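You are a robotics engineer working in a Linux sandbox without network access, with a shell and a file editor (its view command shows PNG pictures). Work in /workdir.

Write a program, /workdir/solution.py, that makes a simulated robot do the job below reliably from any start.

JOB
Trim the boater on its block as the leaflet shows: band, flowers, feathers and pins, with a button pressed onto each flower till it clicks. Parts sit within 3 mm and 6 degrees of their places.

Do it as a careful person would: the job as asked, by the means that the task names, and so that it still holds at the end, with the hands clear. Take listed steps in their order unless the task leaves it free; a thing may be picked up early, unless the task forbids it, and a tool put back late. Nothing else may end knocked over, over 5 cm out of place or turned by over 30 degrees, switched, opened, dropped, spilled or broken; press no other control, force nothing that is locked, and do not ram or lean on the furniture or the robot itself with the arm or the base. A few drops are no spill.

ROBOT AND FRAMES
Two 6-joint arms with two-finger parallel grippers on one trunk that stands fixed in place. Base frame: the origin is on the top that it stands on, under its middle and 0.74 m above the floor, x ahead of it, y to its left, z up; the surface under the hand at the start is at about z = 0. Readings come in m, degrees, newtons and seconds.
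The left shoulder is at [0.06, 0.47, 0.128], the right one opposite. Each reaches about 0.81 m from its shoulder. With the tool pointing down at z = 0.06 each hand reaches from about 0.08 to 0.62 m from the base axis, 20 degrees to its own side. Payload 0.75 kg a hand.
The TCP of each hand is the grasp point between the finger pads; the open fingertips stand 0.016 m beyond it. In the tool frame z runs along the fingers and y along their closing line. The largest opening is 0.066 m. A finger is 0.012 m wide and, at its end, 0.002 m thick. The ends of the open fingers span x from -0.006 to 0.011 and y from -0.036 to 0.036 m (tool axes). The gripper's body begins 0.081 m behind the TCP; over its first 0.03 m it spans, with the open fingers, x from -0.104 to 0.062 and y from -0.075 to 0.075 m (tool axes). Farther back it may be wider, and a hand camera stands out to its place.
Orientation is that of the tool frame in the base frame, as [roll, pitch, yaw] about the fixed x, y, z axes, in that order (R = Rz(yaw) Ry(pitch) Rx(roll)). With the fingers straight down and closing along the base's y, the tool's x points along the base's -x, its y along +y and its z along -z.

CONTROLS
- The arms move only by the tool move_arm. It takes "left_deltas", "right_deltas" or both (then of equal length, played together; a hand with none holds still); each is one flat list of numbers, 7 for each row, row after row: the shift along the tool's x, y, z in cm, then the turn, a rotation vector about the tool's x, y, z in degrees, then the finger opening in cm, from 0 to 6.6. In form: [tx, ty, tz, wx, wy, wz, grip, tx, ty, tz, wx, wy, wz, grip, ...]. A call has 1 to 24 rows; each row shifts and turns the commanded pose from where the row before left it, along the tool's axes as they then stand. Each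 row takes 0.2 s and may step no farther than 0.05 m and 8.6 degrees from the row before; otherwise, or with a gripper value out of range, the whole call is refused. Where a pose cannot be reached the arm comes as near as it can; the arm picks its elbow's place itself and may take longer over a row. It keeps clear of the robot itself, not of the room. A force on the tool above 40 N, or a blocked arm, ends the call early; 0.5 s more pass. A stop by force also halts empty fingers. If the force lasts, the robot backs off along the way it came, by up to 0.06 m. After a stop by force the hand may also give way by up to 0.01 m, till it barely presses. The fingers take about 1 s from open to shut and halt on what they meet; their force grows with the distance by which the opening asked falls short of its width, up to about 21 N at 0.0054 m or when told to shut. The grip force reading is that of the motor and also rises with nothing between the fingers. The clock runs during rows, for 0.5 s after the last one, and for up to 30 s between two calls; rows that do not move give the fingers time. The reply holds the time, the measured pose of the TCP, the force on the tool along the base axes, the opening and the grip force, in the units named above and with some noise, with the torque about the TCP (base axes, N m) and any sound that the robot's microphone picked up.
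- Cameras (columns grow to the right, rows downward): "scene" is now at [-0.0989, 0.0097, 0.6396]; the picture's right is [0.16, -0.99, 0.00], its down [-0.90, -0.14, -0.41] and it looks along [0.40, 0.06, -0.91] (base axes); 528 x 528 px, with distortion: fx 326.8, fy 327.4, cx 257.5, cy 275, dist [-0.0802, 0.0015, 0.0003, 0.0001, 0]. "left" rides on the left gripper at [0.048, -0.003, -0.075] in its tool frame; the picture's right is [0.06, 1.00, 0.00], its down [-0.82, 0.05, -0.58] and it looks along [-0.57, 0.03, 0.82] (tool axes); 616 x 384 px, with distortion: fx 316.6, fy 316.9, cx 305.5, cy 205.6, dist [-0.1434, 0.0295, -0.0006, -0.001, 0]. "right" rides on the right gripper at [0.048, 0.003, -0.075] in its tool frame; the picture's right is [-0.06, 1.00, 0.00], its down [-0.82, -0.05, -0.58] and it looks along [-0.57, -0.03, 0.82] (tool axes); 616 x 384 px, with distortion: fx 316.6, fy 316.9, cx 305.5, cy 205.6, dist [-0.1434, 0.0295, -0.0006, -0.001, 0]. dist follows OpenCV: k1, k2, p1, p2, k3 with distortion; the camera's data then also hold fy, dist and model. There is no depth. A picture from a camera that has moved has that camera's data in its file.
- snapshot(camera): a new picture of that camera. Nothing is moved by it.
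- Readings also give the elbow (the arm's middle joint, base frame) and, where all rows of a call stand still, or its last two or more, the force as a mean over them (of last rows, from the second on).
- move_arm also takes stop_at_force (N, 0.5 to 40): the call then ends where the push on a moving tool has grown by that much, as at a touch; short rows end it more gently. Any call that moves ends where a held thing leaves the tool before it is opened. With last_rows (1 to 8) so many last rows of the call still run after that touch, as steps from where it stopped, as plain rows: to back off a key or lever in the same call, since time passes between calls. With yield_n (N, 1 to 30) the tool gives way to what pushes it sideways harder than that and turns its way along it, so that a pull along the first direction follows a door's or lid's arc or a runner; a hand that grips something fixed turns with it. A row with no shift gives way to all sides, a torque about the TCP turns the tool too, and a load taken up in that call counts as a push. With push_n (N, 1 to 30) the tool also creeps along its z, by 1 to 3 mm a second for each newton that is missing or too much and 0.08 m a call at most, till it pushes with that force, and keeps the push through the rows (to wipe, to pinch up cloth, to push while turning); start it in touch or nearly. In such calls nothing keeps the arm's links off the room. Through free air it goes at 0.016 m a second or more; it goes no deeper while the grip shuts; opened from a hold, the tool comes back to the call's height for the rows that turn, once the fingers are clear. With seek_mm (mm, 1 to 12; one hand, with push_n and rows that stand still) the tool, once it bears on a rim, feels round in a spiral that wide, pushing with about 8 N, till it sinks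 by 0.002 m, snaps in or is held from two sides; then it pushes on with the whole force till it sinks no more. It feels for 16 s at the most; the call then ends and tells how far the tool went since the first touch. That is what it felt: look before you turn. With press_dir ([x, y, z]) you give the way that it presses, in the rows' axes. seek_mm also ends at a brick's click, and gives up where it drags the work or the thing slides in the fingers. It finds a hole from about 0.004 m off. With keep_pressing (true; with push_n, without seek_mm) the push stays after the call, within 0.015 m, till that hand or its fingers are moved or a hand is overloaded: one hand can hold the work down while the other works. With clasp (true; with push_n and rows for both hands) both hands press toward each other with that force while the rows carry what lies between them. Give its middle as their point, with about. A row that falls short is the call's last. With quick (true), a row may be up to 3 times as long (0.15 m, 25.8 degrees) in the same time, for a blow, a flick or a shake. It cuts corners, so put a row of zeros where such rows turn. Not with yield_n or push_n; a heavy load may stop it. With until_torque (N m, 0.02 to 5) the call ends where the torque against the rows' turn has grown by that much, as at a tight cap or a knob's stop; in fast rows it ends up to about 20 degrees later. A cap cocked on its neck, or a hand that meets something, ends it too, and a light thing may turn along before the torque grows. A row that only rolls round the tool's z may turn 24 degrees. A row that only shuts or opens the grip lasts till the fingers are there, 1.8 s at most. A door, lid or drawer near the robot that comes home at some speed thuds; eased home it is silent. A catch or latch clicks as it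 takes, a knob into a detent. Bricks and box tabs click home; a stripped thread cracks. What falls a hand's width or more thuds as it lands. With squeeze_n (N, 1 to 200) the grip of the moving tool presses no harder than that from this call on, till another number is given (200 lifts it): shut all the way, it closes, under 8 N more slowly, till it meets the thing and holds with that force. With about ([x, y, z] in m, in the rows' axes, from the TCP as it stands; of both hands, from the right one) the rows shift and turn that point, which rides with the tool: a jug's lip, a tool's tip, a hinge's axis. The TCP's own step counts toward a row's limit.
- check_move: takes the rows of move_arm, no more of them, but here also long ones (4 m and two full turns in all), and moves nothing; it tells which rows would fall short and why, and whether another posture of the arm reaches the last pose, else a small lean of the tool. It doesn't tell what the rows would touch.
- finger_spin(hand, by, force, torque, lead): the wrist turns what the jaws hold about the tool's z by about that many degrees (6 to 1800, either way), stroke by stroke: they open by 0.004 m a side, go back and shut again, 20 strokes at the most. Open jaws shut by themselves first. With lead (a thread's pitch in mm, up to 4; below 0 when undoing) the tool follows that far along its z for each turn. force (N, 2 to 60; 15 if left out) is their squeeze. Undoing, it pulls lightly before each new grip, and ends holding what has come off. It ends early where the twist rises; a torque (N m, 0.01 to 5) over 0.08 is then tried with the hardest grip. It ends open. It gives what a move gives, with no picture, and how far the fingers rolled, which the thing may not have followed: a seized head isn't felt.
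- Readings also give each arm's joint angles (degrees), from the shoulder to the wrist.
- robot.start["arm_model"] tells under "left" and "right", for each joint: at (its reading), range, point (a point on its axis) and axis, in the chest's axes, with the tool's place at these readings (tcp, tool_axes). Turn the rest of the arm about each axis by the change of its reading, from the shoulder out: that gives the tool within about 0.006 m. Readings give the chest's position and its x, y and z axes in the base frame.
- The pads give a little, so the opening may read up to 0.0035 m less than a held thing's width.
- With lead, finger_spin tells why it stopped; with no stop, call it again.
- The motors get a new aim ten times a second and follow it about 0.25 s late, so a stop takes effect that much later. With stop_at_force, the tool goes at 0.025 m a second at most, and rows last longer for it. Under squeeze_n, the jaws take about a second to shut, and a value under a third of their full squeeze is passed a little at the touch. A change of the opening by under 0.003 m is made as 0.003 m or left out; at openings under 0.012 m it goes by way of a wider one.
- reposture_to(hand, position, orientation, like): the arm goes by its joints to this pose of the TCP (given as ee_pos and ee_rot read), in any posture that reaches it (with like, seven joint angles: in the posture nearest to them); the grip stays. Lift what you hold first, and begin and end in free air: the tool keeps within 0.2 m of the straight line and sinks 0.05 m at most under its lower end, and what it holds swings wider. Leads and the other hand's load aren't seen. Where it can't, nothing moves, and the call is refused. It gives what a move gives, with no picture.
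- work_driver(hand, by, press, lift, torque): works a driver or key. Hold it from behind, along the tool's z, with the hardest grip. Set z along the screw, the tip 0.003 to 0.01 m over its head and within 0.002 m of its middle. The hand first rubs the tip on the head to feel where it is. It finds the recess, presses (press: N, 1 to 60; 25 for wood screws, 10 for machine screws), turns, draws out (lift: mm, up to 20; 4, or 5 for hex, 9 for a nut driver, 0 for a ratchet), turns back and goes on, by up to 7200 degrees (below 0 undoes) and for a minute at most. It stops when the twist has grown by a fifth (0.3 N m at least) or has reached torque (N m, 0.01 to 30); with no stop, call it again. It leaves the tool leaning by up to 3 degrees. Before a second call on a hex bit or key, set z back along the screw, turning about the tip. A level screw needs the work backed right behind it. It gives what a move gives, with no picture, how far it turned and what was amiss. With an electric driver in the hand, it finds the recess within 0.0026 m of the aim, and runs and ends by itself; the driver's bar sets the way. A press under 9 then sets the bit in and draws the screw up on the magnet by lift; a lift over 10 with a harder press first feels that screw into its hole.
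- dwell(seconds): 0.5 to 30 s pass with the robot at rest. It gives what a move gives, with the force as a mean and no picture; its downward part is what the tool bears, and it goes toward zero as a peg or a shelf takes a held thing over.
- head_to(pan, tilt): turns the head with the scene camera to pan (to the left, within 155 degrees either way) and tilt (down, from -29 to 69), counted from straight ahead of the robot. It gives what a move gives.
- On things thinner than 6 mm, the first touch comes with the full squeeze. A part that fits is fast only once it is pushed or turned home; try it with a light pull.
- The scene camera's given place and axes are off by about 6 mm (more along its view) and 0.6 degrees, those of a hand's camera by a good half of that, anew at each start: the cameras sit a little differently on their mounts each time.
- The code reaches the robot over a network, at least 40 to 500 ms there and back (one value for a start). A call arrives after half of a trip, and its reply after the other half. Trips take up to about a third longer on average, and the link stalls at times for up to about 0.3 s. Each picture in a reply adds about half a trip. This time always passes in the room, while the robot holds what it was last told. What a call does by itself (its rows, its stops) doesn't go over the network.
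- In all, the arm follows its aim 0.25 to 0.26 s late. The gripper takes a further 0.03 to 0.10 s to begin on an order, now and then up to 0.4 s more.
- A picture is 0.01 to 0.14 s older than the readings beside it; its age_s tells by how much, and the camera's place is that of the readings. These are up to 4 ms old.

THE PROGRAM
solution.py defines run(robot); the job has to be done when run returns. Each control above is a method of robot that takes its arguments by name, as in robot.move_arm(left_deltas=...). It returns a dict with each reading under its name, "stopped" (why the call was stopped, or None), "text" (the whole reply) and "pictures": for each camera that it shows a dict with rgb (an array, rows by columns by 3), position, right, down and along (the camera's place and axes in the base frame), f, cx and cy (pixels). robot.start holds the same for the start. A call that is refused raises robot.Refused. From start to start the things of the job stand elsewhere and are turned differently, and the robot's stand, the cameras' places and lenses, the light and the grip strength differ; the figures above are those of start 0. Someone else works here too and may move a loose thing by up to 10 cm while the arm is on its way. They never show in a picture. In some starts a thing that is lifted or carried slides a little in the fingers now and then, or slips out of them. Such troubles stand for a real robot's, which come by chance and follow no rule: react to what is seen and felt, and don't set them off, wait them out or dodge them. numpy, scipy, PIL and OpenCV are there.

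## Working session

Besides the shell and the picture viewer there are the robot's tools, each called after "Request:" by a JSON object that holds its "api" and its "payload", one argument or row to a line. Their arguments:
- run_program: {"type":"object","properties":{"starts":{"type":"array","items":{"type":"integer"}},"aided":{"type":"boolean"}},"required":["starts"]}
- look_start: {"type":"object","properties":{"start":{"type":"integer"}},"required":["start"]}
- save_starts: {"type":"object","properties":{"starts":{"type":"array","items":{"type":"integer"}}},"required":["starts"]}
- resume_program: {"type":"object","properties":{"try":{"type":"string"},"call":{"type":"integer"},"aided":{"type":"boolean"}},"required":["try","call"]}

Start 0 reads:
time: 0.0
left_ee_pos: [0.2878, 0.2059, 0.2922]
left_ee_rot: [179.4, -0.5, 179.8]
left_wrist_force: [-0.2, -1.3, -0.2]
left_wrist_torque: [0.03, 0.0, -0.02]
left_gripper_width: 0.0661
left_grip_force: 0.0
left_joint angles: [49.2, -0.3, 0.0, 78.0, 0.0, 103.0, 49.0]
left_elbow: [0.0979, 0.4258, 0.428]
right_ee_pos: [0.3435, -0.0814, 0.2492]
right_ee_rot: [-179.2, -0.6, -179.8]
right_wrist_force: [0.0, 0.8, 0.5]
right_wrist_torque: [0.01, 0.0, -0.01]
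right_gripper_width: 0.0661
right_grip_force: 0.1
right_joint angles: [53.9, 29.1, 0.0, 43.9, 0.0, 108.0, 53.6]
right_elbow: [0.176, -0.3101, 0.3609]
chest position: [-0.0001, -0.0001, 0.1279]
chest axes: [[1.0, -0.0004, 0.0], [0.0004, 1.0, 0.0], [0.0, 0.0, 1.0]]
head pan, tilt: [8.9, 66.0]
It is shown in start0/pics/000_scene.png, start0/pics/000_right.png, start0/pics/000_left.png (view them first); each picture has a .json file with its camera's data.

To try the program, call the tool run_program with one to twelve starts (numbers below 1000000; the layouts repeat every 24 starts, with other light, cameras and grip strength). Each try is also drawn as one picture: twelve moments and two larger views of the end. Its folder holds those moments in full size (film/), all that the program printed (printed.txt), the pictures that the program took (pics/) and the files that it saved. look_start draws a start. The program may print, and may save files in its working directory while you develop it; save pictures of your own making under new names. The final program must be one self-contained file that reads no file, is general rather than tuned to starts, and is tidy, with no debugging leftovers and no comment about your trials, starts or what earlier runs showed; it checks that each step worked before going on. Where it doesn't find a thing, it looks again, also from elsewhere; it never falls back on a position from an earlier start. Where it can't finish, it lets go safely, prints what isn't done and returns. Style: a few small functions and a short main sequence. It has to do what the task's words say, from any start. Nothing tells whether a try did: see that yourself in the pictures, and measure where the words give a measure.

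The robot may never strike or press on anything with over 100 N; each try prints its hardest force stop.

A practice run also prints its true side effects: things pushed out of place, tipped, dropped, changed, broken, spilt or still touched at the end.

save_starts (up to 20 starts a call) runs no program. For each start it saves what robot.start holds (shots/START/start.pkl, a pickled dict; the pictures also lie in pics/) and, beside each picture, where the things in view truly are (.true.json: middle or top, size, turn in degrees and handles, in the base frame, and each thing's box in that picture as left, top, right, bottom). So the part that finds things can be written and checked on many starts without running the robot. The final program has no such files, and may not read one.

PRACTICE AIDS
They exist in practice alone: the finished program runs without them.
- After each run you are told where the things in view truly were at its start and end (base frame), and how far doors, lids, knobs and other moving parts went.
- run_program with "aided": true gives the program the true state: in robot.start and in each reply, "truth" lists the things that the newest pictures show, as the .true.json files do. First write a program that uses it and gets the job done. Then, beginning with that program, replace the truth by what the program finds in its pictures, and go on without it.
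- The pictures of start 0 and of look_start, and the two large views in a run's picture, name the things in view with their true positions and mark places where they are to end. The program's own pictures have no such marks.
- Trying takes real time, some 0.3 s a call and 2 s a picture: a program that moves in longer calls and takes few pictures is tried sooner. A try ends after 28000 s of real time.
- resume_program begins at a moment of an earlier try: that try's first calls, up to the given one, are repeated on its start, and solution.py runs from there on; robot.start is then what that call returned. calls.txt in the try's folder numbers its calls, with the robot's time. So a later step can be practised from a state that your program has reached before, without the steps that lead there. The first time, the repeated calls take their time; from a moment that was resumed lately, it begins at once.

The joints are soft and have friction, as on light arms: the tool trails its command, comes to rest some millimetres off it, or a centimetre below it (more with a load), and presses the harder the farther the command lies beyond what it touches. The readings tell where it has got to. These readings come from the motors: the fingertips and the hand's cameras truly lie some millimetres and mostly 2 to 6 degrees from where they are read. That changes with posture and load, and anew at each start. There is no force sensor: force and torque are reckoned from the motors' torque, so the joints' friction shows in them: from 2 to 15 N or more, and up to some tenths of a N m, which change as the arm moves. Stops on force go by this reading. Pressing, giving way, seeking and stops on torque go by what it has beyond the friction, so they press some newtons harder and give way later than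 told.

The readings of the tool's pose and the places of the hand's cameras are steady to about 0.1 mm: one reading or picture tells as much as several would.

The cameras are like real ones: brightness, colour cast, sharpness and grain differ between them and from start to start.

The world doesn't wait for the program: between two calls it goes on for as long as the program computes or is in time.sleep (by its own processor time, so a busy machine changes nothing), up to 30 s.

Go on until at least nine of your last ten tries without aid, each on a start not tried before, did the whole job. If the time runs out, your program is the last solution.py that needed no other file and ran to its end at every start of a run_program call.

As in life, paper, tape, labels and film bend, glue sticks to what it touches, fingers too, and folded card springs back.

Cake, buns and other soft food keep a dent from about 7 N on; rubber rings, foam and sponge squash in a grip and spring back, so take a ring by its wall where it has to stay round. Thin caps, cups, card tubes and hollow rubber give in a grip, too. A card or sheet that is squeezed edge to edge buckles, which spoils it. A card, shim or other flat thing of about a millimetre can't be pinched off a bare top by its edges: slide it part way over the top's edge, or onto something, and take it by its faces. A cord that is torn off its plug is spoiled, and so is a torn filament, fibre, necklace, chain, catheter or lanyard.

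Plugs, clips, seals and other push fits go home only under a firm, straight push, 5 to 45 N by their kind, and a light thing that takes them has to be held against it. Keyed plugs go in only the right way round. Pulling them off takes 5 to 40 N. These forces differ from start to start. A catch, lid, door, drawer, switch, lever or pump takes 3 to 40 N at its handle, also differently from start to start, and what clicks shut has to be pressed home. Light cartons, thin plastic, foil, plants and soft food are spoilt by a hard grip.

```bash
cd /workdir; ls -laR . | head -50; cat start0/pics/*.json; nproc; free -g; python3 -c "import cv2, scipy, numpy, PIL; print(cv2.__version__, scipy.__version__, numpy.__version__, PIL.__version__)"
```

```text
.:
total 16
drwxr-xr-x  4 agent agent 4096 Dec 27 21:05 .
drwxr-xr-x 22 root  root  4096 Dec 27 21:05 ..
drwxr-xr-x  2 agent agent 4096 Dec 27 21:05 pics
drwxr-xr-x  3 agent agent 4096 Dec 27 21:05 start0

./pics:
total 8
drwxr-xr-x 2 agent agent 4096 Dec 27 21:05 .
drwxr-xr-x 4 agent agent 4096 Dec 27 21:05 ..

./start0:
total 12
drwxr-xr-x 3 agent agent 4096 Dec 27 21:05 .
drwxr-xr-x 4 agent agent 4096 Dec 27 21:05 ..
drwxr-xr-x 2 agent agent 4096 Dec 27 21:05 pics

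./start0/pics:
total 1088
drwxr-xr-x 2 agent agent   4096 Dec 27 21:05 .
drwxr-xr-x 3 agent agent   4096 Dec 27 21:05 ..
-rw-r--r-- 1 agent agent    277 Jan  1  1970 000_left.json
-rw-r--r-- 1 agent agent 315172 Jan  1  1970 000_left.png
-rw-r--r-- 1 agent agent    279 Jan  1  1970 000_right.json
-rw-r--r-- 1 agent agent 292177 Jan  1  1970 000_right.png
-rw-r--r-- 1 agent agent    277 Jan  1  1970 000_scene.json
-rw-r--r-- 1 agent agent 480087 Jan  1  1970 000_scene.png
{"position": [0.2406, 0.2026, 0.3672], "right": [-0.0566, 0.9984, 0.0103], "down": [0.8215, 0.0407, 0.5686], "along": [0.5673, 0.0406, -0.8226], "f": 316.6, "cx": 305.5, "cy": 205.6, "fy": 316.9, "dist": [-0.1434, 0.0295, -0.0006, -0.001, 0], "model": "radial", "age_s": 0.141}{"position": [0.2967, -0.0784, 0.3243], "right": [0.0553, 0.9983, -0.0151], "down": [0.8228, -0.037, 0.5672], "along": [0.5657, -0.0437, -0.8234], "f": 316.6, "cx": 305.5, "cy": 205.6, "fy": 316.9, "dist": [-0.1434, 0.0295, -0.0006, -0.001, 0], "model": "radial", "age_s": 0.121}{"position": [-0.0989, 0.0097, 0.6396], "right": [0.1551, -0.9879, 0.0], "down": [-0.9023, -0.1416, -0.4071], "along": [0.4022, 0.0631, -0.9134], "f": 326.8, "cx": 257.5, "cy": 275.0, "fy": 327.4, "dist": [-0.0802, 0.0015, 0.0003, 0.0001, 0], "model": "radial", "age_s": 0.113}2
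               total        used        free      shared  buff/cache   available
Mem:               3           0           3           0           0           3
Swap:              0           0           0
4.12.0 1.16.1 2.3.5 12.3.0
```

View /workdir/start0/pics/000_scene.png

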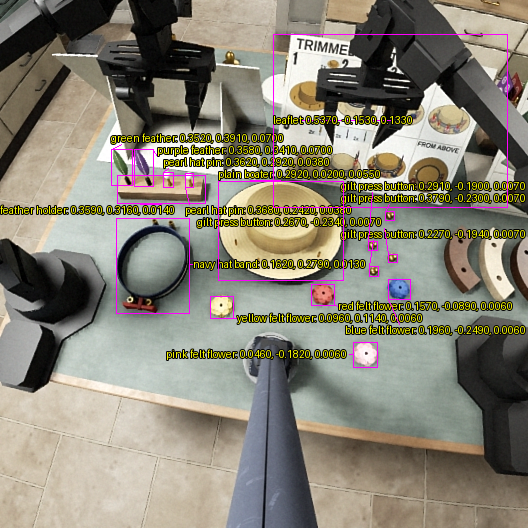

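View /workdir/start0/pics/000_right.png

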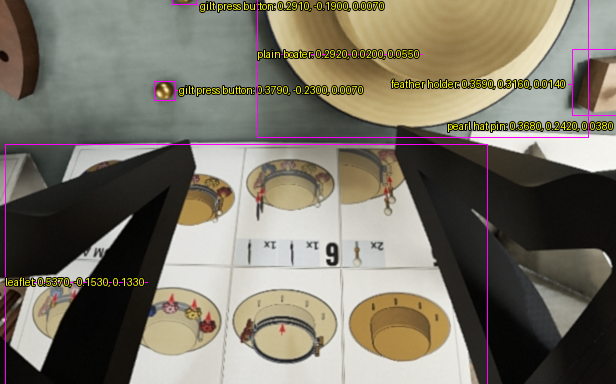

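View /workdir/start0/pics/000_left.png

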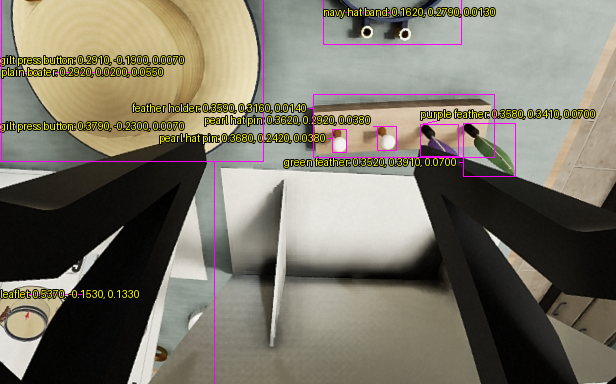

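Request:
{"api": "save_starts", "payload": {
  "starts": [0,1,2,3,4,5,6,7,8,9,10,11]
}}

```text
shots/0: start.pkl, pics/000_scene.true.json, pics/000_right.true.json, pics/000_left.true.json
shots/1: start.pkl, pics/000_scene.true.json, pics/000_right.true.json, pics/000_left.true.json
shots/2: start.pkl, pics/000_scene.true.json, pics/000_right.true.json, pics/000_left.true.json
shots/3: start.pkl, pics/000_scene.true.json, pics/000_right.true.json, pics/000_left.true.json
shots/4: start.pkl, pics/000_scene.true.json, pics/000_right.true.json, pics/000_left.true.json
shots/5: start.pkl, pics/000_scene.true.json, pics/000_right.true.json, pics/000_left.true.json
shots/6: start.pkl, pics/000_scene.true.json, pics/000_right.true.json, pics/000_left.true.json
shots/7: start.pkl, pics/000_scene.true.json, pics/000_right.true.json, pics/000_left.true.json
shots/8: start.pkl, pics/000_scene.true.json, pics/000_right.true.json, pics/000_left.true.json
shots/9: start.pkl, pics/000_scene.true.json, pics/000_right.true.json, pics/000_left.true.json
shots/10: start.pkl, pics/000_scene.true.json, pics/000_right.true.json, pics/000_left.true.json
shots/11: start.pkl, pics/000_scene.true.json, pics/000_right.true.json, pics/000_left.true.json
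```

Request:
{"api": "look_start", "payload": {
  "start": 1
}}

```text
time: 0.0
left_ee_pos: [0.3434, 0.0798, 0.2491]
left_ee_rot: [179.2, -0.6, 179.7]
left_wrist_force: [0.2, -0.6, 0.7]
left_wrist_torque: [0.04, 0.04, 0.04]
left_gripper_width: 0.0659
left_grip_force: 0.1
left_joint angles: [54.0, 29.4, 0.0, 43.5, 0.0, 108.2, 53.6]
left_elbow: [0.1769, 0.3089, 0.3601]
right_ee_pos: [0.32, -0.1473, 0.2497]
right_ee_rot: [-179.2, -0.6, -179.8]
right_wrist_force: [0.9, -0.2, 0.4]
right_wrist_torque: [-0.02, 0.05, 0.0]
right_gripper_width: 0.0659
right_grip_force: 0.2
right_joint angles: [51.1, 12.0, 0.0, 70.2, 0.0, 98.7, 50.8]
right_elbow: [0.1359, -0.3762, 0.4091]
chest position: [-0.0, 0.0, 0.1281]
chest axes: [[1.0, -0.0004, 0.0], [0.0004, 1.0, 0.0], [0.0, 0.0, 1.0]]
head pan, tilt: [8.7, 56.2]
pictures: runs/002_start1/pics/000_scene.png, runs/002_start1/pics/000_right.png, runs/002_start1/pics/000_left.png
```

```bash
cd /workdir; python3 -c "
import json,pickle
print(json.dumps(json.load(open('shots/0/pics/000_scene.true.json'))))
s=pickle.load(open('shots/0/start.pkl','rb'))
for k,v in s.items():
    if k!='pictures': print(k,':',v)
print({k:{a:(b if a!='rgb' else b.shape) for a,b in v.items()} for k,v in s['pictures'].items()})
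"; ls shots/0/pics
python3 -c "
import cv2,numpy as np
ims=[cv2.imread(f'shots/{i}/pics/000_scene.png') for i in range(12)]
print([i.shape for i in ims])
ims=[cv2.resize(i,(528,528)) for i in ims]
cv2.imwrite('pics/m0.png',np.vstack([np.hstack(ims[0:3]),np.hstack(ims[3:6])]))
cv2.imwrite('pics/m1.png',np.vstack([np.hstack(ims[6:9]),np.hstack(ims[9:12])]))
"
```

```text
{"time_s": 0.0, "things": [{"name": "navy hat band", "centre": [0.162, 0.279, 0.013], "size": [0.209, 0.148, 0.026], "yaw": -178.0, "tilt": 0, "foot_top_z": [0.0, 0.026], "box": [116, 218, 189, 313]}, {"name": "green feather", "centre": [0.352, 0.391, 0.07], "size": [0.027, 0.013, 0.125], "yaw": -83.0, "tilt": 0, "foot_top_z": [0.007, 0.132], "box": [111, 149, 132, 185]}, {"name": "pearl hat pin", "centre": [0.362, 0.292, 0.038], "size": [0.015, 0.015, 0.063], "yaw": -83.0, "tilt": 0, "foot_top_z": [0.007, 0.07], "box": [163, 172, 173, 187]}, {"name": "purple feather", "centre": [0.358, 0.341, 0.07], "size": [0.027, 0.013, 0.125], "yaw": -83.0, "tilt": 0, "foot_top_z": [0.007, 0.132], "box": [134, 149, 153, 186]}, {"name": "pearl hat pin", "centre": [0.368, 0.242, 0.038], "size": [0.015, 0.015, 0.063], "yaw": -83.0, "tilt": 0, "foot_top_z": [0.007, 0.07], "box": [185, 173, 193, 187]}, {"name": "red felt flower", "centre": [0.157, -0.089, 0.006], "size": [0.046, 0.044, 0.011], "yaw": -156.0, "tilt": 0, "foot_top_z": [0.0, 0.011], "box": [311, 284, 334, 305]}, {"name": "yellow felt flower", "centre": [0.096, 0.114, 0.006], "size": [0.046, 0.044, 0.011], "yaw": -107.0, "tilt": 0, "foot_top_z": [0.0, 0.011], "box": [210, 296, 233, 318]}, {"name": "pink felt flower", "centre": [0.046, -0.182, 0.006], "size": [0.046, 0.044, 0.011], "yaw": -106.0, "tilt": 0, "foot_top_z": [0.0, 0.011], "box": [353, 342, 377, 367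]}, {"name": "blue felt flower", "centre": [0.196, -0.249, 0.006], "size": [0.046, 0.044, 0.011], "yaw": 85.0, "tilt": 0, "foot_top_z": [0.0, 0.011], "box": [388, 279, 410, 299]}, {"name": "gilt press button", "centre": [0.227, -0.194, 0.007], "size": [0.018, 0.018, 0.014], "yaw": 107.0, "tilt": 0, "foot_top_z": [0.0, 0.014], "box": [369, 266, 378, 276]}, {"name": "gilt press button", "centre": [0.267, -0.234, 0.007], "size": [0.018, 0.018, 0.014], "yaw": -24.0, "tilt": 0, "foot_top_z": [0.0, 0.014], "box": [388, 254, 397, 262]}, {"name": "gilt press button", "centre": [0.379, -0.23, 0.007], "size": [0.018, 0.018, 0.014], "yaw": 63.0, "tilt": 0, "foot_top_z": [0.0, 0.014], "box": [385, 211, 394, 220]}, {"name": "gilt press button", "centre": [0.291, -0.19, 0.007], "size": [0.018, 0.018, 0.014], "yaw": 103.0, "tilt": 0, "foot_top_z": [0.0, 0.014], "box": [368, 241, 377, 250]}, {"name": "plain boater", "centre": [0.292, 0.02, 0.055], "size": [0.274, 0.254, 0.066], "yaw": -90.0, "tilt": 0, "foot_top_z": [0.022, 0.088], "box": [218, 181, 343, 280]}, {"name": "leaflet", "centre": [0.537, -0.153, 0.133], "size": [0.42, 0.193, 0.265], "yaw": -92.0, "tilt": 0, "foot_top_z": [0.0, 0.265], "box": [273, 34, 507, 207]}, {"name": "feather holder", "centre": [0.359, 0.316, 0.014], "size": [0.2, 0.05, 0.028], "yaw": -83.0, "tilt": 0, "foot_top_z": [0.0, 0.028], "box": [117, 175, 205, 203]}]}
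stopped : None
text : time: 0.0
left_ee_pos: [0.2878, 0.2059, 0.2922]
left_ee_rot: [179.4, -0.5, 179.8]
left_wrist_force: [-0.2, -1.3, -0.2]
left_wrist_torque: [0.03, 0.0, -0.02]
left_gripper_width: 0.0661
left_grip_force: 0.0
left_joint angles: [49.2, -0.3, 0.0, 78.0, 0.0, 103.0, 49.0]
left_elbow: [0.0979, 0.4258, 0.428]
right_ee_pos: [0.3435, -0.0814, 0.2492]
right_ee_rot: [-179.2, -0.6, -179.8]
right_wrist_force: [0.0, 0.8, 0.5]
right_wrist_torque: [0.01, 0.0, -0.01]
right_gripper_width: 0.0661
right_grip_force: 0.1
right_joint angles: [53.9, 29.1, 0.0, 43.9, 0.0, 108.0, 53.6]
right_elbow: [0.176, -0.3101, 0.3609]
chest position: [-0.0001, -0.0001, 0.1279]
chest axes: [[1.0, -0.0004, 0.0], [0.0004, 1.0, 0.0], [0.0, 0.0, 1.0]]
head pan, tilt: [8.9, 66.0]
time : 0.0
left_ee_pos : [0.2878, 0.2059, 0.2922]
left_ee_rot : [179.4, -0.5, 179.8]
left_wrist_force : [-0.2, -1.3, -0.2]
left_wrist_torque : [0.03, 0.0, -0.02]
left_gripper_width : 0.0661
left_grip_force : 0.0
left_joint angles : [49.2, -0.3, 0.0, 78.0, 0.0, 103.0, 49.0]
left_elbow : [0.0979, 0.4258, 0.428]
right_ee_pos : [0.3435, -0.0814, 0.2492]
right_ee_rot : [-179.2, -0.6, -179.8]
right_wrist_force : [0.0, 0.8, 0.5]
right_wrist_torque : [0.01, 0.0, -0.01]
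right_gripper_width : 0.0661
right_grip_force : 0.1
right_joint angles : [53.9, 29.1, 0.0, 43.9, 0.0, 108.0, 53.6]
right_elbow : [0.176, -0.3101, 0.3609]
chest position : [-0.0001, -0.0001, 0.1279]
chest axes : [[1.0, -0.0004, 0.0], [0.0004, 1.0, 0.0], [0.0, 0.0, 1.0]]
head pan, tilt : [8.9, 66.0]
arm_model : {'left': {'at': [49.22, -0.29, 0.0, 78.05, 0.01, 103.02, 49.0], 'range': [[-175.0, 175.0], [-104.0, 70.0], [0.0, 0.0], [2.0, 178.0], [-175.0, 175.0], [-105.0, 126.0], [-175.0, 175.0]], 'point': [[0.06, 0.47, -0.048], [0.06, 0.47, 0.0], [0.06, 0.47, 0.0], [0.0979, 0.4261, 0.3003], [0.2256, 0.2781, 0.3427], [0.2894, 0.2041, 0.3639], [0.2885, 0.2051, 0.2592]], 'axis': [[0.0, 0.0, -1.0], [0.7572, 0.6532, 0.0], [0.0, 0.0, 0.0], [0.7572, 0.6532, 0.0], [-0.6384, 0.74, -0.212], [0.7572, 0.6532, -0.0001], [0.009, -0.0103, 0.9999]], 'slides': [False, False, False, False, False, False, False], 'tcp': [0.2877, 0.2061, 0.1642], 'tool_axes': [[-1.0, 0.0031, 0.0082], [0.0031, 0.9999, 0.0102], [-0.0082, 0.0103, -0.9999]]}, 'right': {'at': [53.88, 29.06, 0.0, 43.94, 0.02, 108.01, 53.6], 'range': [[-175.0, 175.0], [-104.0, 70.0], [0.0, 0.0], [2.0, 178.0], [-175.0, 175.0], [-105.0, 126.0], [-175.0, 175.0]], 'point': [[0.06, -0.47, -0.048], [0.06, -0.47, 0.0], [0.06, -0.47, 0.0], [0.1766, -0.3102, 0.2333], [0.2893, -0.1557, 0.2918], [0.3457, -0.0785, 0.321], [0.3446, -0.0799, 0.2163]], 'axis': [[0.0, 0.0, 1.0], [-0.8078, 0.5894, 0.0], [0.0, 0.0, 0.0], [-0.8078, 0.5894, 0.0], [0.5637, 0.7725, 0.2923], [-0.8079, 0.5894, 0.0003], [-0.0106, -0.0141, -0.9998]], 'slides': [False, False, False, False, False, False, False], 'tcp': [0.3436, -0.0813, 0.1213], 'tool_axes': [[-0.9999, -0.0042, 0.0099], [-0.0043, 0.9999, -0.014], [-0.0098, -0.0141, -0.9999]]}}
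{'scene': {'position': array([-0.0989,  0.0097,  0.6396]), 'right': array([ 0.1551, -0.9879,  0.    ]), 'down': array([-0.9023, -0.1416, -0.4071]), 'along': array([ 0.4022,  0.0631, -0.9134]), 'f': 326.8, 'cx': 257.5, 'cy': 275.0, 'fy': 327.4, 'dist': array([-0.0802,  0.0015,  0.0003,  0.0001,  0.    ]), 'model': 'radial', 'age_s': 0.113, 'rgb': (528, 528, 3)}, 'right': {'position': array([ 0.2967, -0.0784,  0.3243]), 'right': array([ 0.0553,  0.9983, -0.0151]), 'down': array([ 0.8228, -0.037 ,  0.5672]), 'along': array([ 0.5657, -0.0437, -0.8234]), 'f': 316.6, 'cx': 305.5, 'cy': 205.6, 'fy': 316.9, 'dist': array([-0.1434,  0.0295, -0.0006, -0.001 ,  0.    ]), 'model': 'radial', 'age_s': 0.121, 'rgb': (384, 616, 3)}, 'left': {'position': array([0.2406, 0.2026, 0.3672]), 'right': array([-0.0566,  0.9984,  0.0103]), 'down': array([0.8215, 0.0407, 0.5686]), 'along': array([ 0.5673,  0.0406, -0.8226]), 'f': 316.6, 'cx': 305.5, 'cy': 205.6, 'fy': 316.9, 'dist': array([-0.1434,  0.0295, -0.0006, -0.001 ,  0.    ]), 'model': 'radial', 'age_s': 0.141, 'rgb': (384, 616, 3)}}
000_left.json
000_left.png
000_left.true.json
000_right.json
000_right.png
000_right.true.json
000_scene.json
000_scene.png
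000_scene.true.json
[(528, 528, 3), (528, 528, 3), (528, 528, 3), (528, 528, 3), (528, 528, 3), (528, 528, 3), (528, 528, 3), (528, 528, 3), (528, 528, 3), (528, 528, 3), (528, 528, 3), (528, 528, 3)]
```

View /workdir/pics/m0.png

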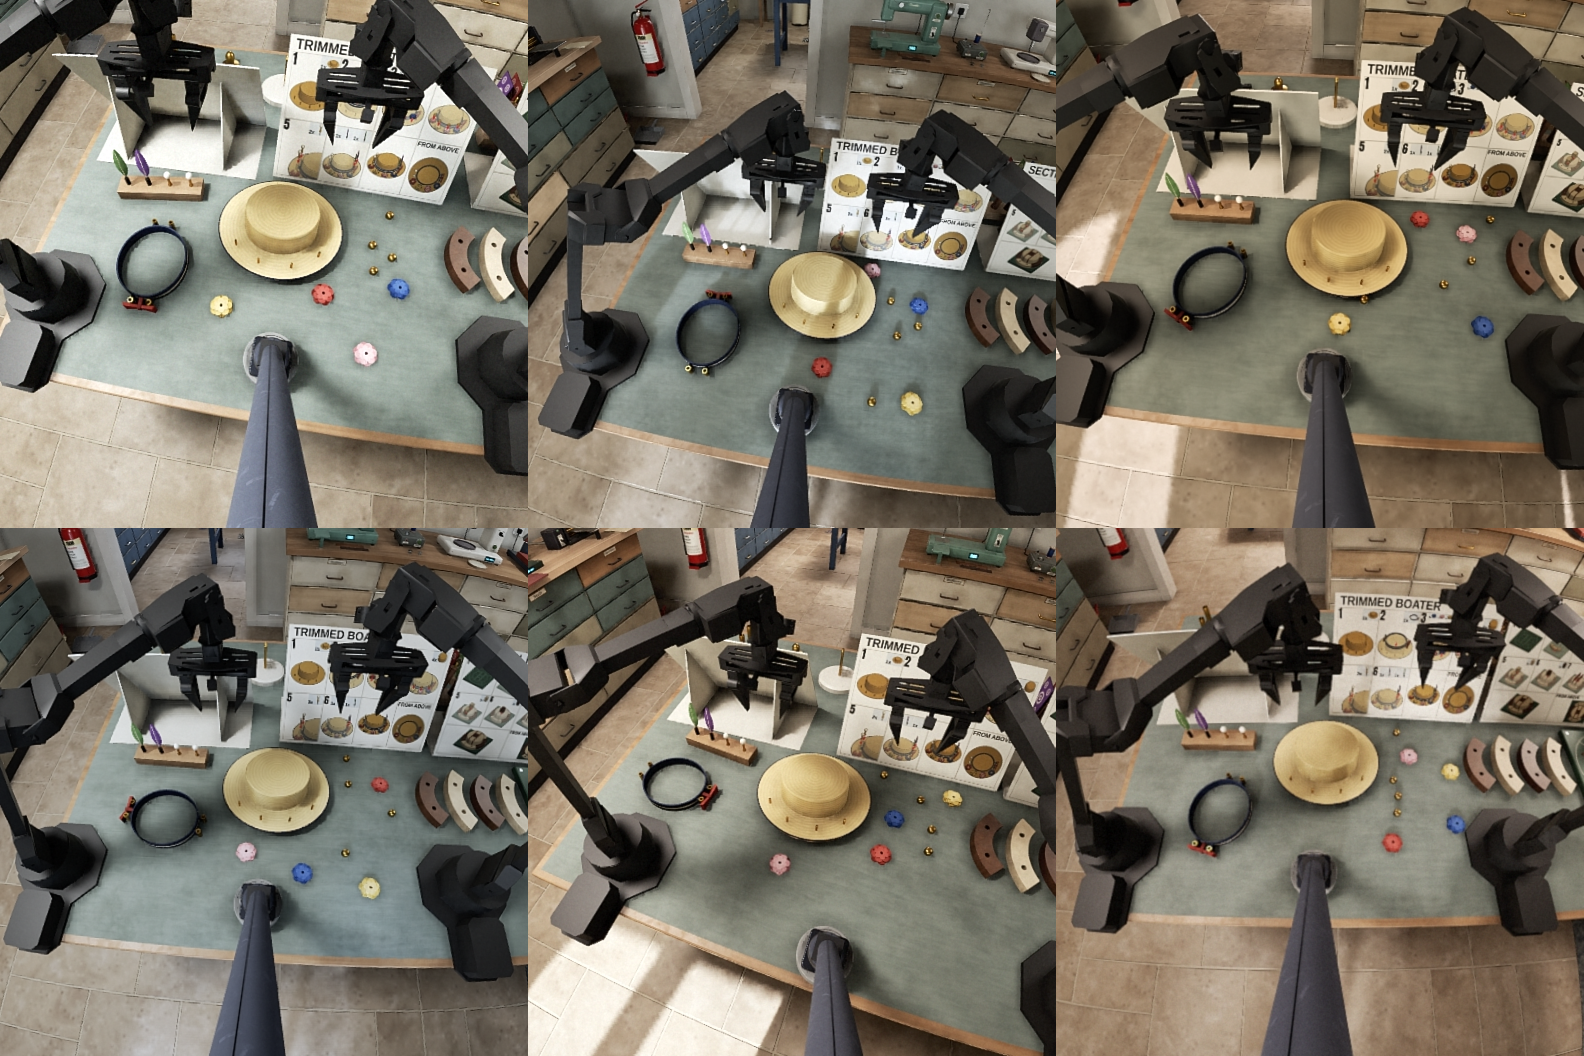

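View /workdir/pics/m1.png

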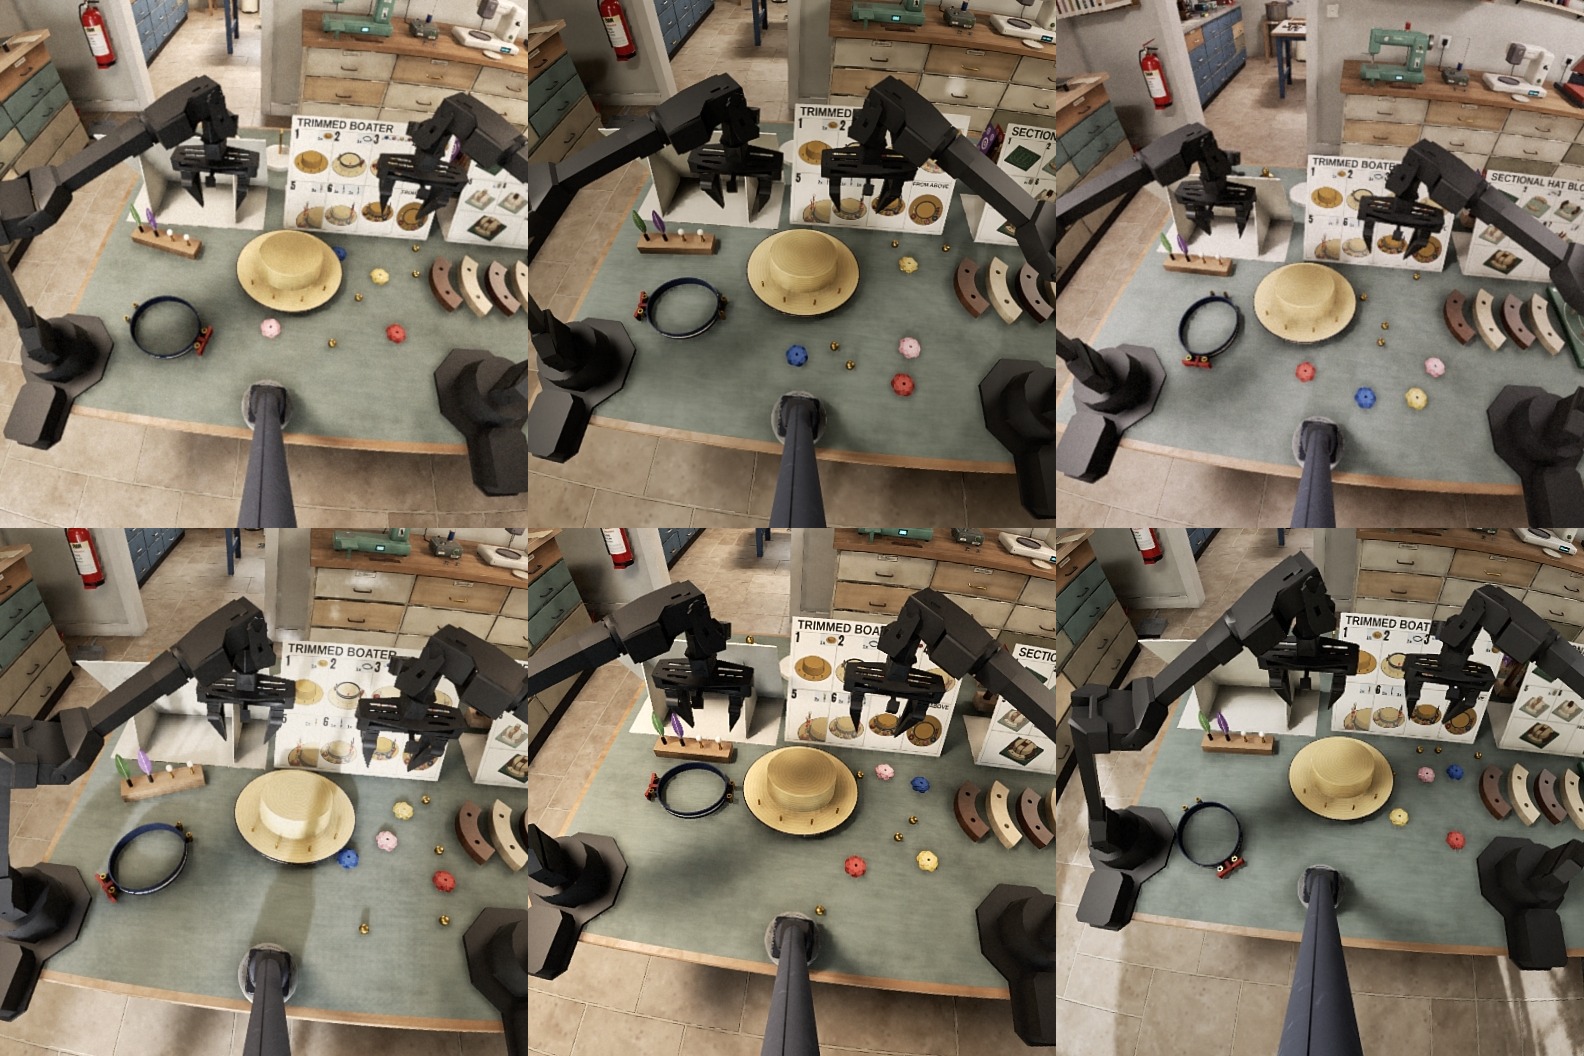

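Request:
{"api": "save_starts", "payload": {
  "starts": [12,13,14,15,16,17,18,19,20,21,22,23]
}}

```text
shots/12: start.pkl, pics/000_scene.true.json, pics/000_right.true.json, pics/000_left.true.json
shots/13: start.pkl, pics/000_scene.true.json, pics/000_right.true.json, pics/000_left.true.json
shots/14: start.pkl, pics/000_scene.true.json, pics/000_right.true.json, pics/000_left.true.json
shots/15: start.pkl, pics/000_scene.true.json, pics/000_right.true.json, pics/000_left.true.json
shots/16: start.pkl, pics/000_scene.true.json, pics/000_right.true.json, pics/000_left.true.json
shots/17: start.pkl, pics/000_scene.true.json, pics/000_right.true.json, pics/000_left.true.json
shots/18: start.pkl, pics/000_scene.true.json, pics/000_right.true.json, pics/000_left.true.json
shots/19: start.pkl, pics/000_scene.true.json, pics/000_right.true.json, pics/000_left.true.json
shots/20: start.pkl, pics/000_scene.true.json, pics/000_right.true.json, pics/000_left.true.json
shots/21: start.pkl, pics/000_scene.true.json, pics/000_right.true.json, pics/000_left.true.json
shots/22: start.pkl, pics/000_scene.true.json, pics/000_right.true.json, pics/000_left.true.json
shots/23: start.pkl, pics/000_scene.true.json, pics/000_right.true.json, pics/000_left.true.json
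```

```bash
cd /workdir; python3 -c "
import json,pickle
for i in range(24):
    T={}
    for c in ['scene','left','right']:
        for t in json.load(open(f'shots/{i}/pics/000_{c}.true.json'))['things']:
            T[(t['name'],tuple(t['centre']))]=t
    s=pickle.load(open(f'shots/{i}/start.pkl','rb'))
    print(i, s['left_ee_pos'],s['right_ee_pos'],s['head pan, tilt'], s['pictures']['scene']['f'], s['pictures']['left']['f'],s['pictures']['scene']['position'])
    print('   ',' '.join(f\"{k[0].split()[0][:3]}{k[0].split()[-1][:3]}({int(k[1][0]*1000)},{int(k[1][1]*1000)},{int(t['yaw'])})\" for k,t in sorted(T.items())))
"
```

```text
0 [0.2878, 0.2059, 0.2922] [0.3435, -0.0814, 0.2492] [8.9, 66.0] 326.8 316.6 [-0.0989  0.0097  0.6396]
    bluflo(196,-249,85) feahol(359,316,-83) gilbut(227,-194,107) gilbut(267,-234,-24) gilbut(291,-190,103) gilbut(379,-230,63) grefea(352,391,-83) lealea(537,-153,-92) navban(162,279,-178) peapin(362,292,-83) peapin(368,242,-83) pinflo(46,-182,-106) plaboa(292,20,-90) purfea(358,341,-83) redflo(157,-89,-156) yelflo(96,114,-107)
1 [0.3434, 0.0798, 0.2491] [0.32, -0.1473, 0.2497] [8.7, 56.2] 290.0 316.6 [-0.0868  0.0112  0.6512]
    bluflo(300,-285,-97) feahol(369,265,-89) gilbut(46,-162,157) gilbut(206,-223,82) gilbut(239,-276,-28) gilbut(301,-210,34) grefea(370,340,-89) lealea(532,-215,-90) navban(148,227,2) peapin(369,240,-89) peapin(370,190,-89) pinflo(393,-163,-178) plaboa(292,-30,-90) purfea(370,290,-89) redflo(105,-49,-14) yelflo(55,-249,1)
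2 [0.2983, 0.1897, 0.2505] [0.3301, -0.124, 0.2497] [4.6, 64.0] 322.9 316.6 [-0.0957  0.0052  0.6418]
    bluflo(128,-324,-169) feahol(369,297,-90) gilbut(169,-73,-86) gilbut(218,-248,-99) gilbut(283,-320,110) gilbut(406,-385,-164) grefea(371,372,-90) lealea(545,-244,-88) navban(177,261,152) peapin(369,222,-90) peapin(369,272,-90) pinflo(358,-319,143) plaboa(292,-30,-90) purfea(371,322,-90) redflo(392,-208,31) yelflo(112,-25,85)
3 [0.3379, 0.1, 0.2493] [0.313, -0.1639, 0.284] [3.4, 61.5] 281.1 316.6 [-0.0925  0.004   0.6446]
    bluflo(77,-97,-48) feahol(380,263,-92) gilbut(130,-200,108) gilbut(243,-330,-52) gilbut(323,-224,115) gilbut(409,-228,-104) grefea(384,337,-92) lealea(526,260,90) navban(192,245,81) peapin(377,188,-92) peapin(379,238,-92) pinflo(120,34,-136) plaboa(292,-30,-90) purfea(382,287,-92) redflo(328,-312,146) yelflo(51,-249,-162)
4 [0.3482, 0.2312, 0.2503] [0.3492, -0.0546, 0.2487] [18.9, 56.2] 320.7 316.6 [-0.0899  0.0241  0.6513]
    bluflo(345,-80,159) feahol(422,405,-97) gilbut(283,-165,-9) gilbut(342,-167,67) gilbut(417,-134,50) gilbut(466,-35,17) grefea(432,480,-97) lealea(599,-107,-88) navban(267,457,-96) peapin(413,331,-97) peapin(419,380,-97) pinflo(152,139,-103) plaboa(342,120,-90) purfea(426,430,-97) redflo(244,-65,-100) yelflo(450,-211,55)
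5 [0.2856, 0.0386, 0.2491] [0.3354, -0.2488, 0.2505] [0.3, 67.3] 279.7 316.6 [-9.990e-02  4.000e-04  6.382e-01]
    bluflo(122,-349,109) gilbut(151,-205,-12) gilbut(197,-212,-17) gilbut(242,-205,99) gilbut(394,-231,-145) grefea(365,338,-92) lealea(543,-256,-93) navban(146,231,163) peapin(359,188,-92) peapin(361,238,-92) pinflo(316,-256,61) plaboa(292,-30,-90) purfea(364,288,-92) redflo(76,-186,145) shopie(290,-440,90) yelflo(270,-364,85)
6 [0.3316, 0.1192, 0.25] [0.3462, -0.233, 0.2504] [5.7, 57.5] 293.0 316.6 [-0.0878  0.0072  0.6496]
    bluflo(414,-166,-84) feahol(404,317,-104) gilbut(153,-139,-160) gilbut(279,-210,-179) gilbut(365,-373,104) gilbut(453,-389,-32) grefea(423,390,-104) lealea(586,-219,-90) navban(154,247,-105) peapin(386,244,-104) peapin(398,293,-104) pinflo(178,5,-106) plaboa(342,-30,-90) purfea(412,341,-104) redflo(191,-293,3) yelflo(349,-273,-50)
7 [0.3232, 0.1414, 0.2497] [0.3437, -0.0826, 0.2491] [6.5, 56.8] 311.2 316.6 [-0.0872  0.0084  0.6504]
    bluflo(130,15,-39) feahol(394,359,-86) gilbut(120,-98,81) gilbut(159,-64,-108) gilbut(457,-354,-103) gilbut(458,-218,-130) grefea(390,434,-86) lealea(601,-141,-89) navban(212,291,95) peapin(396,334,-86) peapin(399,284,-86) pinflo(172,-228,-72) plaboa(342,20,-90) purfea(394,384,-86) redflo(90,-207,-154) yelflo(395,-247,3)
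8 [0.3441, 0.2374, 0.2508] [0.3342, -0.1114, 0.2494] [6.5, 51.8] 289.9 316.6 [-0.0816  0.009   0.6572]
    bluflo(107,-95,-87) feahol(432,404,-91) gilbut(245,-133,-64) gilbut(293,-145,130) gilbut(375,-89,-58) gilbut(466,-246,-162) grefea(435,479,-91) lealea(592,-115,-90) navban(234,303,-178) peapin(431,329,-91) peapin(432,379,-91) pinflo(194,-261,4) plaboa(342,70,-90) purfea(434,429,-91) redflo(151,44,-128) yelflo(116,-210,134)
9 [0.3441, 0.0746, 0.2494] [0.3073, -0.1734, 0.2504] [5.8, 55.3] 331.8 316.6 [-0.0853  0.0076  0.6524]
    bluflo(248,-150,-70) feahol(401,296,-69) gilbut(100,-175,-59) gilbut(129,-335,10) gilbut(285,-354,25) gilbut(422,-349,7) grefea(375,366,-69) lealea(584,-181,-90) navban(197,276,138) peapin(410,272,-69) peapin(428,226,-69) pinflo(299,-239,135) plaboa(342,-30,-90) purfea(393,319,-69) redflo(214,-352,145) yelflo(386,-288,-163)
10 [0.3035, 0.1809, 0.2506] [0.3362, -0.1075, 0.2492] [6.6, 58.5] 313.6 316.6 [-0.0891  0.0083  0.6483]
    bluflo(404,-279,-47) feahol(430,310,-90) gilbut(66,-47,-31) gilbut(248,-213,77) gilbut(296,-250,126) gilbut(410,-126,-71) grefea(432,385,-90) lealea(597,-131,-89) navban(308,282,93) peapin(430,235,-90) peapin(430,285,-90) pinflo(431,-189,13) plaboa(342,20,-90) purfea(432,335,-90) redflo(167,-116,0) yelflo(199,-275,-161)
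11 [0.2832, 0.0563, 0.2896] [0.3072, -0.1745, 0.2511] [5.8, 63.8] 283.3 316.6 [-0.0955  0.0066  0.6417]
    bluflo(344,-346,23) gilbut(318,-169,140) gilbut(406,-421,-116) gilbut(408,-252,12) gilbut(413,-305,-137) grefea(377,338,-89) lealea(548,-206,-91) navban(102,274,-138) peapin(377,188,-89) peapin(377,238,-89) pinflo(327,-263,-76) plaboa(292,-30,-90) purfea(378,288,-89) redflo(145,-322,37) shopie(290,-440,90) yelflo(195,-182,-157)
12 [0.3223, 0.1437, 0.2504] [0.3069, -0.1741, 0.2509] [2.3, 55.9] 298.4 316.6 [-0.0856  0.0031  0.6516]
    bluflo(155,-40,-116) feahol(412,247,-90) gilbut(180,-109,19) gilbut(187,-426,-79) gilbut(342,-207,164) gilbut(536,-446,-4) grefea(413,322,-90) lealea(595,-188,-93) navban(197,283,-104) peapin(412,172,-90) peapin(412,222,-90) pinflo(147,-174,-128) plaboa(342,-30,-90) purfea(413,272,-90) redflo(412,-287,-137) yelflo(244,-305,81)
13 [0.3487, 0.0542, 0.2491] [0.3158, -0.1574, 0.2507] [4.2, 63.3] 314.9 316.6 [-0.0948  0.0049  0.6426]
    bluflo(52,-208,177) feahol(360,233,-86) gilbut(143,-360,-22) gilbut(296,-373,-1) gilbut(392,-255,-157) gilbut(448,-1,110) grefea(356,308,-86) lealea(553,-252,-89) navban(127,245,-68) peapin(362,208,-86) peapin(366,158,-86) pinflo(188,-242,76) plaboa(292,-30,-90) purfea(360,258,-86) redflo(124,-158,-173) yelflo(234,-344,-90)
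14 [0.3119, 0.166, 0.2502] [0.3348, -0.1109, 0.2495] [8.0, 56.1] 283.6 316.6 [-0.0865  0.0104  0.6515]
    bluflo(307,-313,110) feahol(402,359,-72) gilbut(226,-196,-20) gilbut(384,-250,62) gilbut(393,-152,35) gilbut(401,-205,-169) grefea(380,431,-72) lealea(590,-183,-91) navban(206,282,-21) peapin(409,335,-72) peapin(425,288,-72) pinflo(309,-203,117) plaboa(342,20,-90) purfea(395,383,-72) redflo(156,-123,66) yelflo(196,-299,30)
15 [0.3158, 0.158, 0.2506] [0.3141, -0.1615, 0.2798] [6.4, 68.4] 283.5 316.6 [-0.1018  0.0065  0.6371]
    bluflo(90,-89,14) feahol(424,290,-89) gilbut(181,-73,-16) gilbut(278,-284,3) gilbut(327,-188,-102) gilbut(421,-270,8) grefea(424,365,-89) lealea(593,-191,-92) navban(138,273,-167) peapin(424,265,-89) peapin(425,215,-89) pinflo(189,120,53) plaboa(342,20,-90) purfea(425,315,-89) redflo(346,-280,-20) yelflo(386,-155,-178)
16 [0.3006, 0.1849, 0.2508] [0.338, -0.1027, 0.2496] [4.5, 52.5] 284.1 316.6 [-0.082   0.0062  0.6562]
    bluflo(422,-291,-64) feahol(420,310,-90) gilbut(239,-167,-165) gilbut(332,-134,40) gilbut(407,-211,167) gilbut(432,145,86) grefea(421,385,-90) lealea(588,-153,-90) navban(191,291,30) peapin(420,235,-90) peapin(420,285,-90) pinflo(182,-224,63) plaboa(342,20,-90) purfea(421,335,-90) redflo(192,-11,-152) yelflo(94,-294,39)
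17 [0.3332, 0.1162, 0.2492] [0.314, -0.1597, 0.2505] [6.9, 64.8] 322.1 316.6 [-0.097   0.0077  0.6409]
    bluflo(191,-43,157) feahol(423,294,-84) gilbut(215,-100,175) gilbut(266,-313,-59) gilbut(288,-229,-166) gilbut(458,-340,95) grefea(416,368,-84) lealea(591,-161,-89) navban(173,271,-8) peapin(426,269,-84) peapin(431,219,-84) pinflo(355,-222,-28) plaboa(342,20,-90) purfea(421,319,-84) redflo(444,-107,-85) yelflo(376,-308,-78)
18 [0.3233, 0.1414, 0.2708] [0.3354, -0.1111, 0.2493] [13.8, 61.2] 280.3 316.6 [-0.0939  0.0163  0.6451]
    bluflo(240,-268,-50) feahol(430,310,-90) gilbut(66,-133,92) gilbut(339,-237,-164) gilbut(403,-307,-8) gilbut(435,-150,-95) grefea(432,385,-90) lealea(594,-143,-89) navban(247,316,76) peapin(430,235,-90) peapin(430,285,-90) pinflo(125,5,-105) plaboa(342,20,-90) purfea(432,335,-90) redflo(256,-173,-156) yelflo(343,-306,-102)
19 [0.3074, 0.1741, 0.2505] [0.3473, -0.0645, 0.2488] [12.1, 58.4] 306.9 316.6 [-0.0901  0.015   0.6485]
    bluflo(282,-175,-7) feahol(431,311,-90) gilbut(193,15,-53) gilbut(336,-290,-115) gilbut(390,-234,-68) gilbut(433,-284,1) grefea(433,386,-90) lealea(589,-160,-90) navban(275,395,-70) peapin(431,236,-90) peapin(431,286,-90) pinflo(102,-251,29) plaboa(342,20,-90) purfea(433,336,-90) redflo(45,-115,106) yelflo(429,-132,-88)
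20 [0.3117, 0.1652, 0.2503] [0.273, -0.0926, 0.2932] [-2.4, 54.3] 281.7 316.6 [-0.0838 -0.0032  0.6538]
    bluflo(323,-197,-173) feahol(424,301,-89) gilbut(151,-103,-23) gilbut(191,-66,-37) gilbut(336,-254,-59) gilbut(352,-127,0) grefea(424,376,-89) lealea(576,310,90) navban(241,274,-12) peapin(425,276,-89) peapin(426,226,-89) pinflo(151,98,-102) plaboa(342,20,-90) purfea(425,326,-89) redflo(143,-329,-114) yelflo(157,-194,146)
21 [0.3156, 0.2742, 0.2512] [0.2836, -0.057, 0.2739] [10.0, 55.0] 304.3 316.6 [-0.0857  0.0131  0.6528]
    bluflo(220,-208,90) feahol(386,344,-83) gilbut(175,-256,90) gilbut(288,-215,18) gilbut(407,183,108) gilbut(410,-322,157) grefea(378,418,-83) lealea(576,310,90) navban(218,327,83) peapin(389,319,-83) peapin(396,269,-83) pinflo(142,-34,-33) plaboa(342,20,-90) purfea(385,369,-83) redflo(134,-141,-150) yelflo(380,-128,-25)
22 [0.317, 0.1553, 0.2502] [0.255, -0.1342, 0.2997] [6.0, 63.8] 292.2 316.6 [-0.0955  0.0068  0.6421]
    bluflo(312,-299,22) feahol(380,260,-90) gilbut(50,-144,-75) gilbut(112,-200,121) gilbut(216,-164,-122) gilbut(300,-195,-172) grefea(382,335,-90) lealea(526,260,90) navban(136,235,175) peapin(380,185,-90) peapin(380,235,-90) pinflo(38,-245,-173) plaboa(292,-30,-90) purfea(382,285,-90) redflo(105,-79,-92) yelflo(374,-165,110)
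23 [0.3117, 0.1664, 0.2851] [0.3258, -0.1358, 0.2497] [9.3, 64.5] 324.9 316.6 [-0.0969  0.0103  0.6413]
    bluflo(193,-227,-44) feahol(380,241,-88) gilbut(51,-283,18) gilbut(91,42,-12) gilbut(266,-187,145) gilbut(368,-193,78) grefea(379,316,-88) lealea(542,-190,-88) navban(149,288,-141) peapin(381,216,-88) peapin(383,166,-88) pinflo(389,-362,-158) plaboa(292,-30,-90) purfea(381,266,-88) redflo(90,-173,86) yelflo(367,-267,-63)
```

```bash
mkdir -p /workdir/dev; cd /workdir; cat > dev/base0.py <<'EOF'
import numpy as np, cv2, pickle
from scipy.spatial.transform import Rotation as Rot

def rot(rpy): return Rot.from_euler('xyz', rpy, degrees=True).as_matrix()
def Rz(d): return Rot.from_euler('z', d, degrees=True).as_matrix()
def Ry(d): return Rot.from_euler('y', d, degrees=True).as_matrix()
def Rx(d): return Rot.from_euler('x', d, degrees=True).as_matrix()
DOWN = np.diag([-1., 1., -1.])

class Bot:
    def __init__(s, robot):
        s.r = robot; s.last = robot.start
        s.cmd = {h: s.pose(h) for h in ('left', 'right')}
        s.grip = {'left': 6.6, 'right': 6.6}
        s.n = 0
    def pose(s, h):
        return np.array(s.last[h + '_ee_pos'], float), rot(s.last[h + '_ee_rot'])
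    def rows(s, h, p, R, grip, step=0.04, ang=8, frm=None):
        p0, R0 = frm or s.cmd[h]
        rv = Rot.from_matrix(R0.T @ R).as_rotvec()
        n = int(max(1, np.ceil(np.linalg.norm(p - p0) / step), np.ceil(np.degrees(np.linalg.norm(rv)) / ang)))
        out = []; Rc = R0
        for i in range(n):
            out.append([*(Rc.T @ (p - p0) / n * 100), *np.degrees(rv / n), grip])
            Rc = Rc @ Rot.from_rotvec(rv / n).as_matrix()
        return out
    def go(s, h, p, R, grip=None, step=0.04, ang=8, still=0, **kw):
        p = np.array(p, float)
        if grip is not None: s.grip[h] = grip
        rows = s.rows(h, p, R, s.grip[h], step, ang) + [[0]*6+[s.grip[h]]]*still
        for i in range(0, len(rows), 24):
            s.last = s.r.move_arm(**{h + '_deltas': [float(x) for r in rows[i:i+24] for x in r]}, **kw)
            if s.last['stopped']: print('STOP', s.last['stopped']); break
        s.cmd[h] = (p, R)
        pm, Rm = s.pose(h)
        print(h, 'cmd', np.round(p*1000,1), 'err', np.round((pm-p)*1000,1), np.round(np.degrees(Rot.from_matrix(Rm@R.T).as_rotvec()),1), 'F', s.last[h+'_wrist_force'], 'J', s.last[h+'_joint angles'], 't', s.last['time'], 'pics', list(s.last.get('pictures',{})))
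        return s.last
    def snap(s, cam, name=None):
        r = s.r.snapshot(camera=cam)
        pic = r['pictures'][cam]
        s.n += 1
        pickle.dump(dict(pic=pic, read={k:v for k,v in s.last.items() if k!='pictures'}, snap={k:v for k,v in r.items() if k!='pictures'}), open(f'{name or s.n}_{cam}.pkl','wb'))
        return pic
EOF
cat > dev/e1.py <<'EOF'
def run(robot):
    b = Bot(robot)
    b.go('left', [0.25,0.35,0.3], DOWN)
    print(b.last['text'])
    b.go('right', [0.2,-0.4,0.3], DOWN)
    r=robot.head_to(pan=-15, tilt=40); print(r['text']); print(r.keys())
    b.snap('scene')
    for z,pitch in ((0.27,-35),(0.17,-35)):
        for y in (-0.3,-0.2,-0.1,0.0):
            b.go('right', [0.42+(z-0.17)*0.4,y,z], Ry(pitch)@DOWN)
            b.snap('right')
    print(robot.snapshot(camera='right').keys())
EOF
cat dev/base0.py dev/e1.py > solution.py
```

```text
(no output)
```

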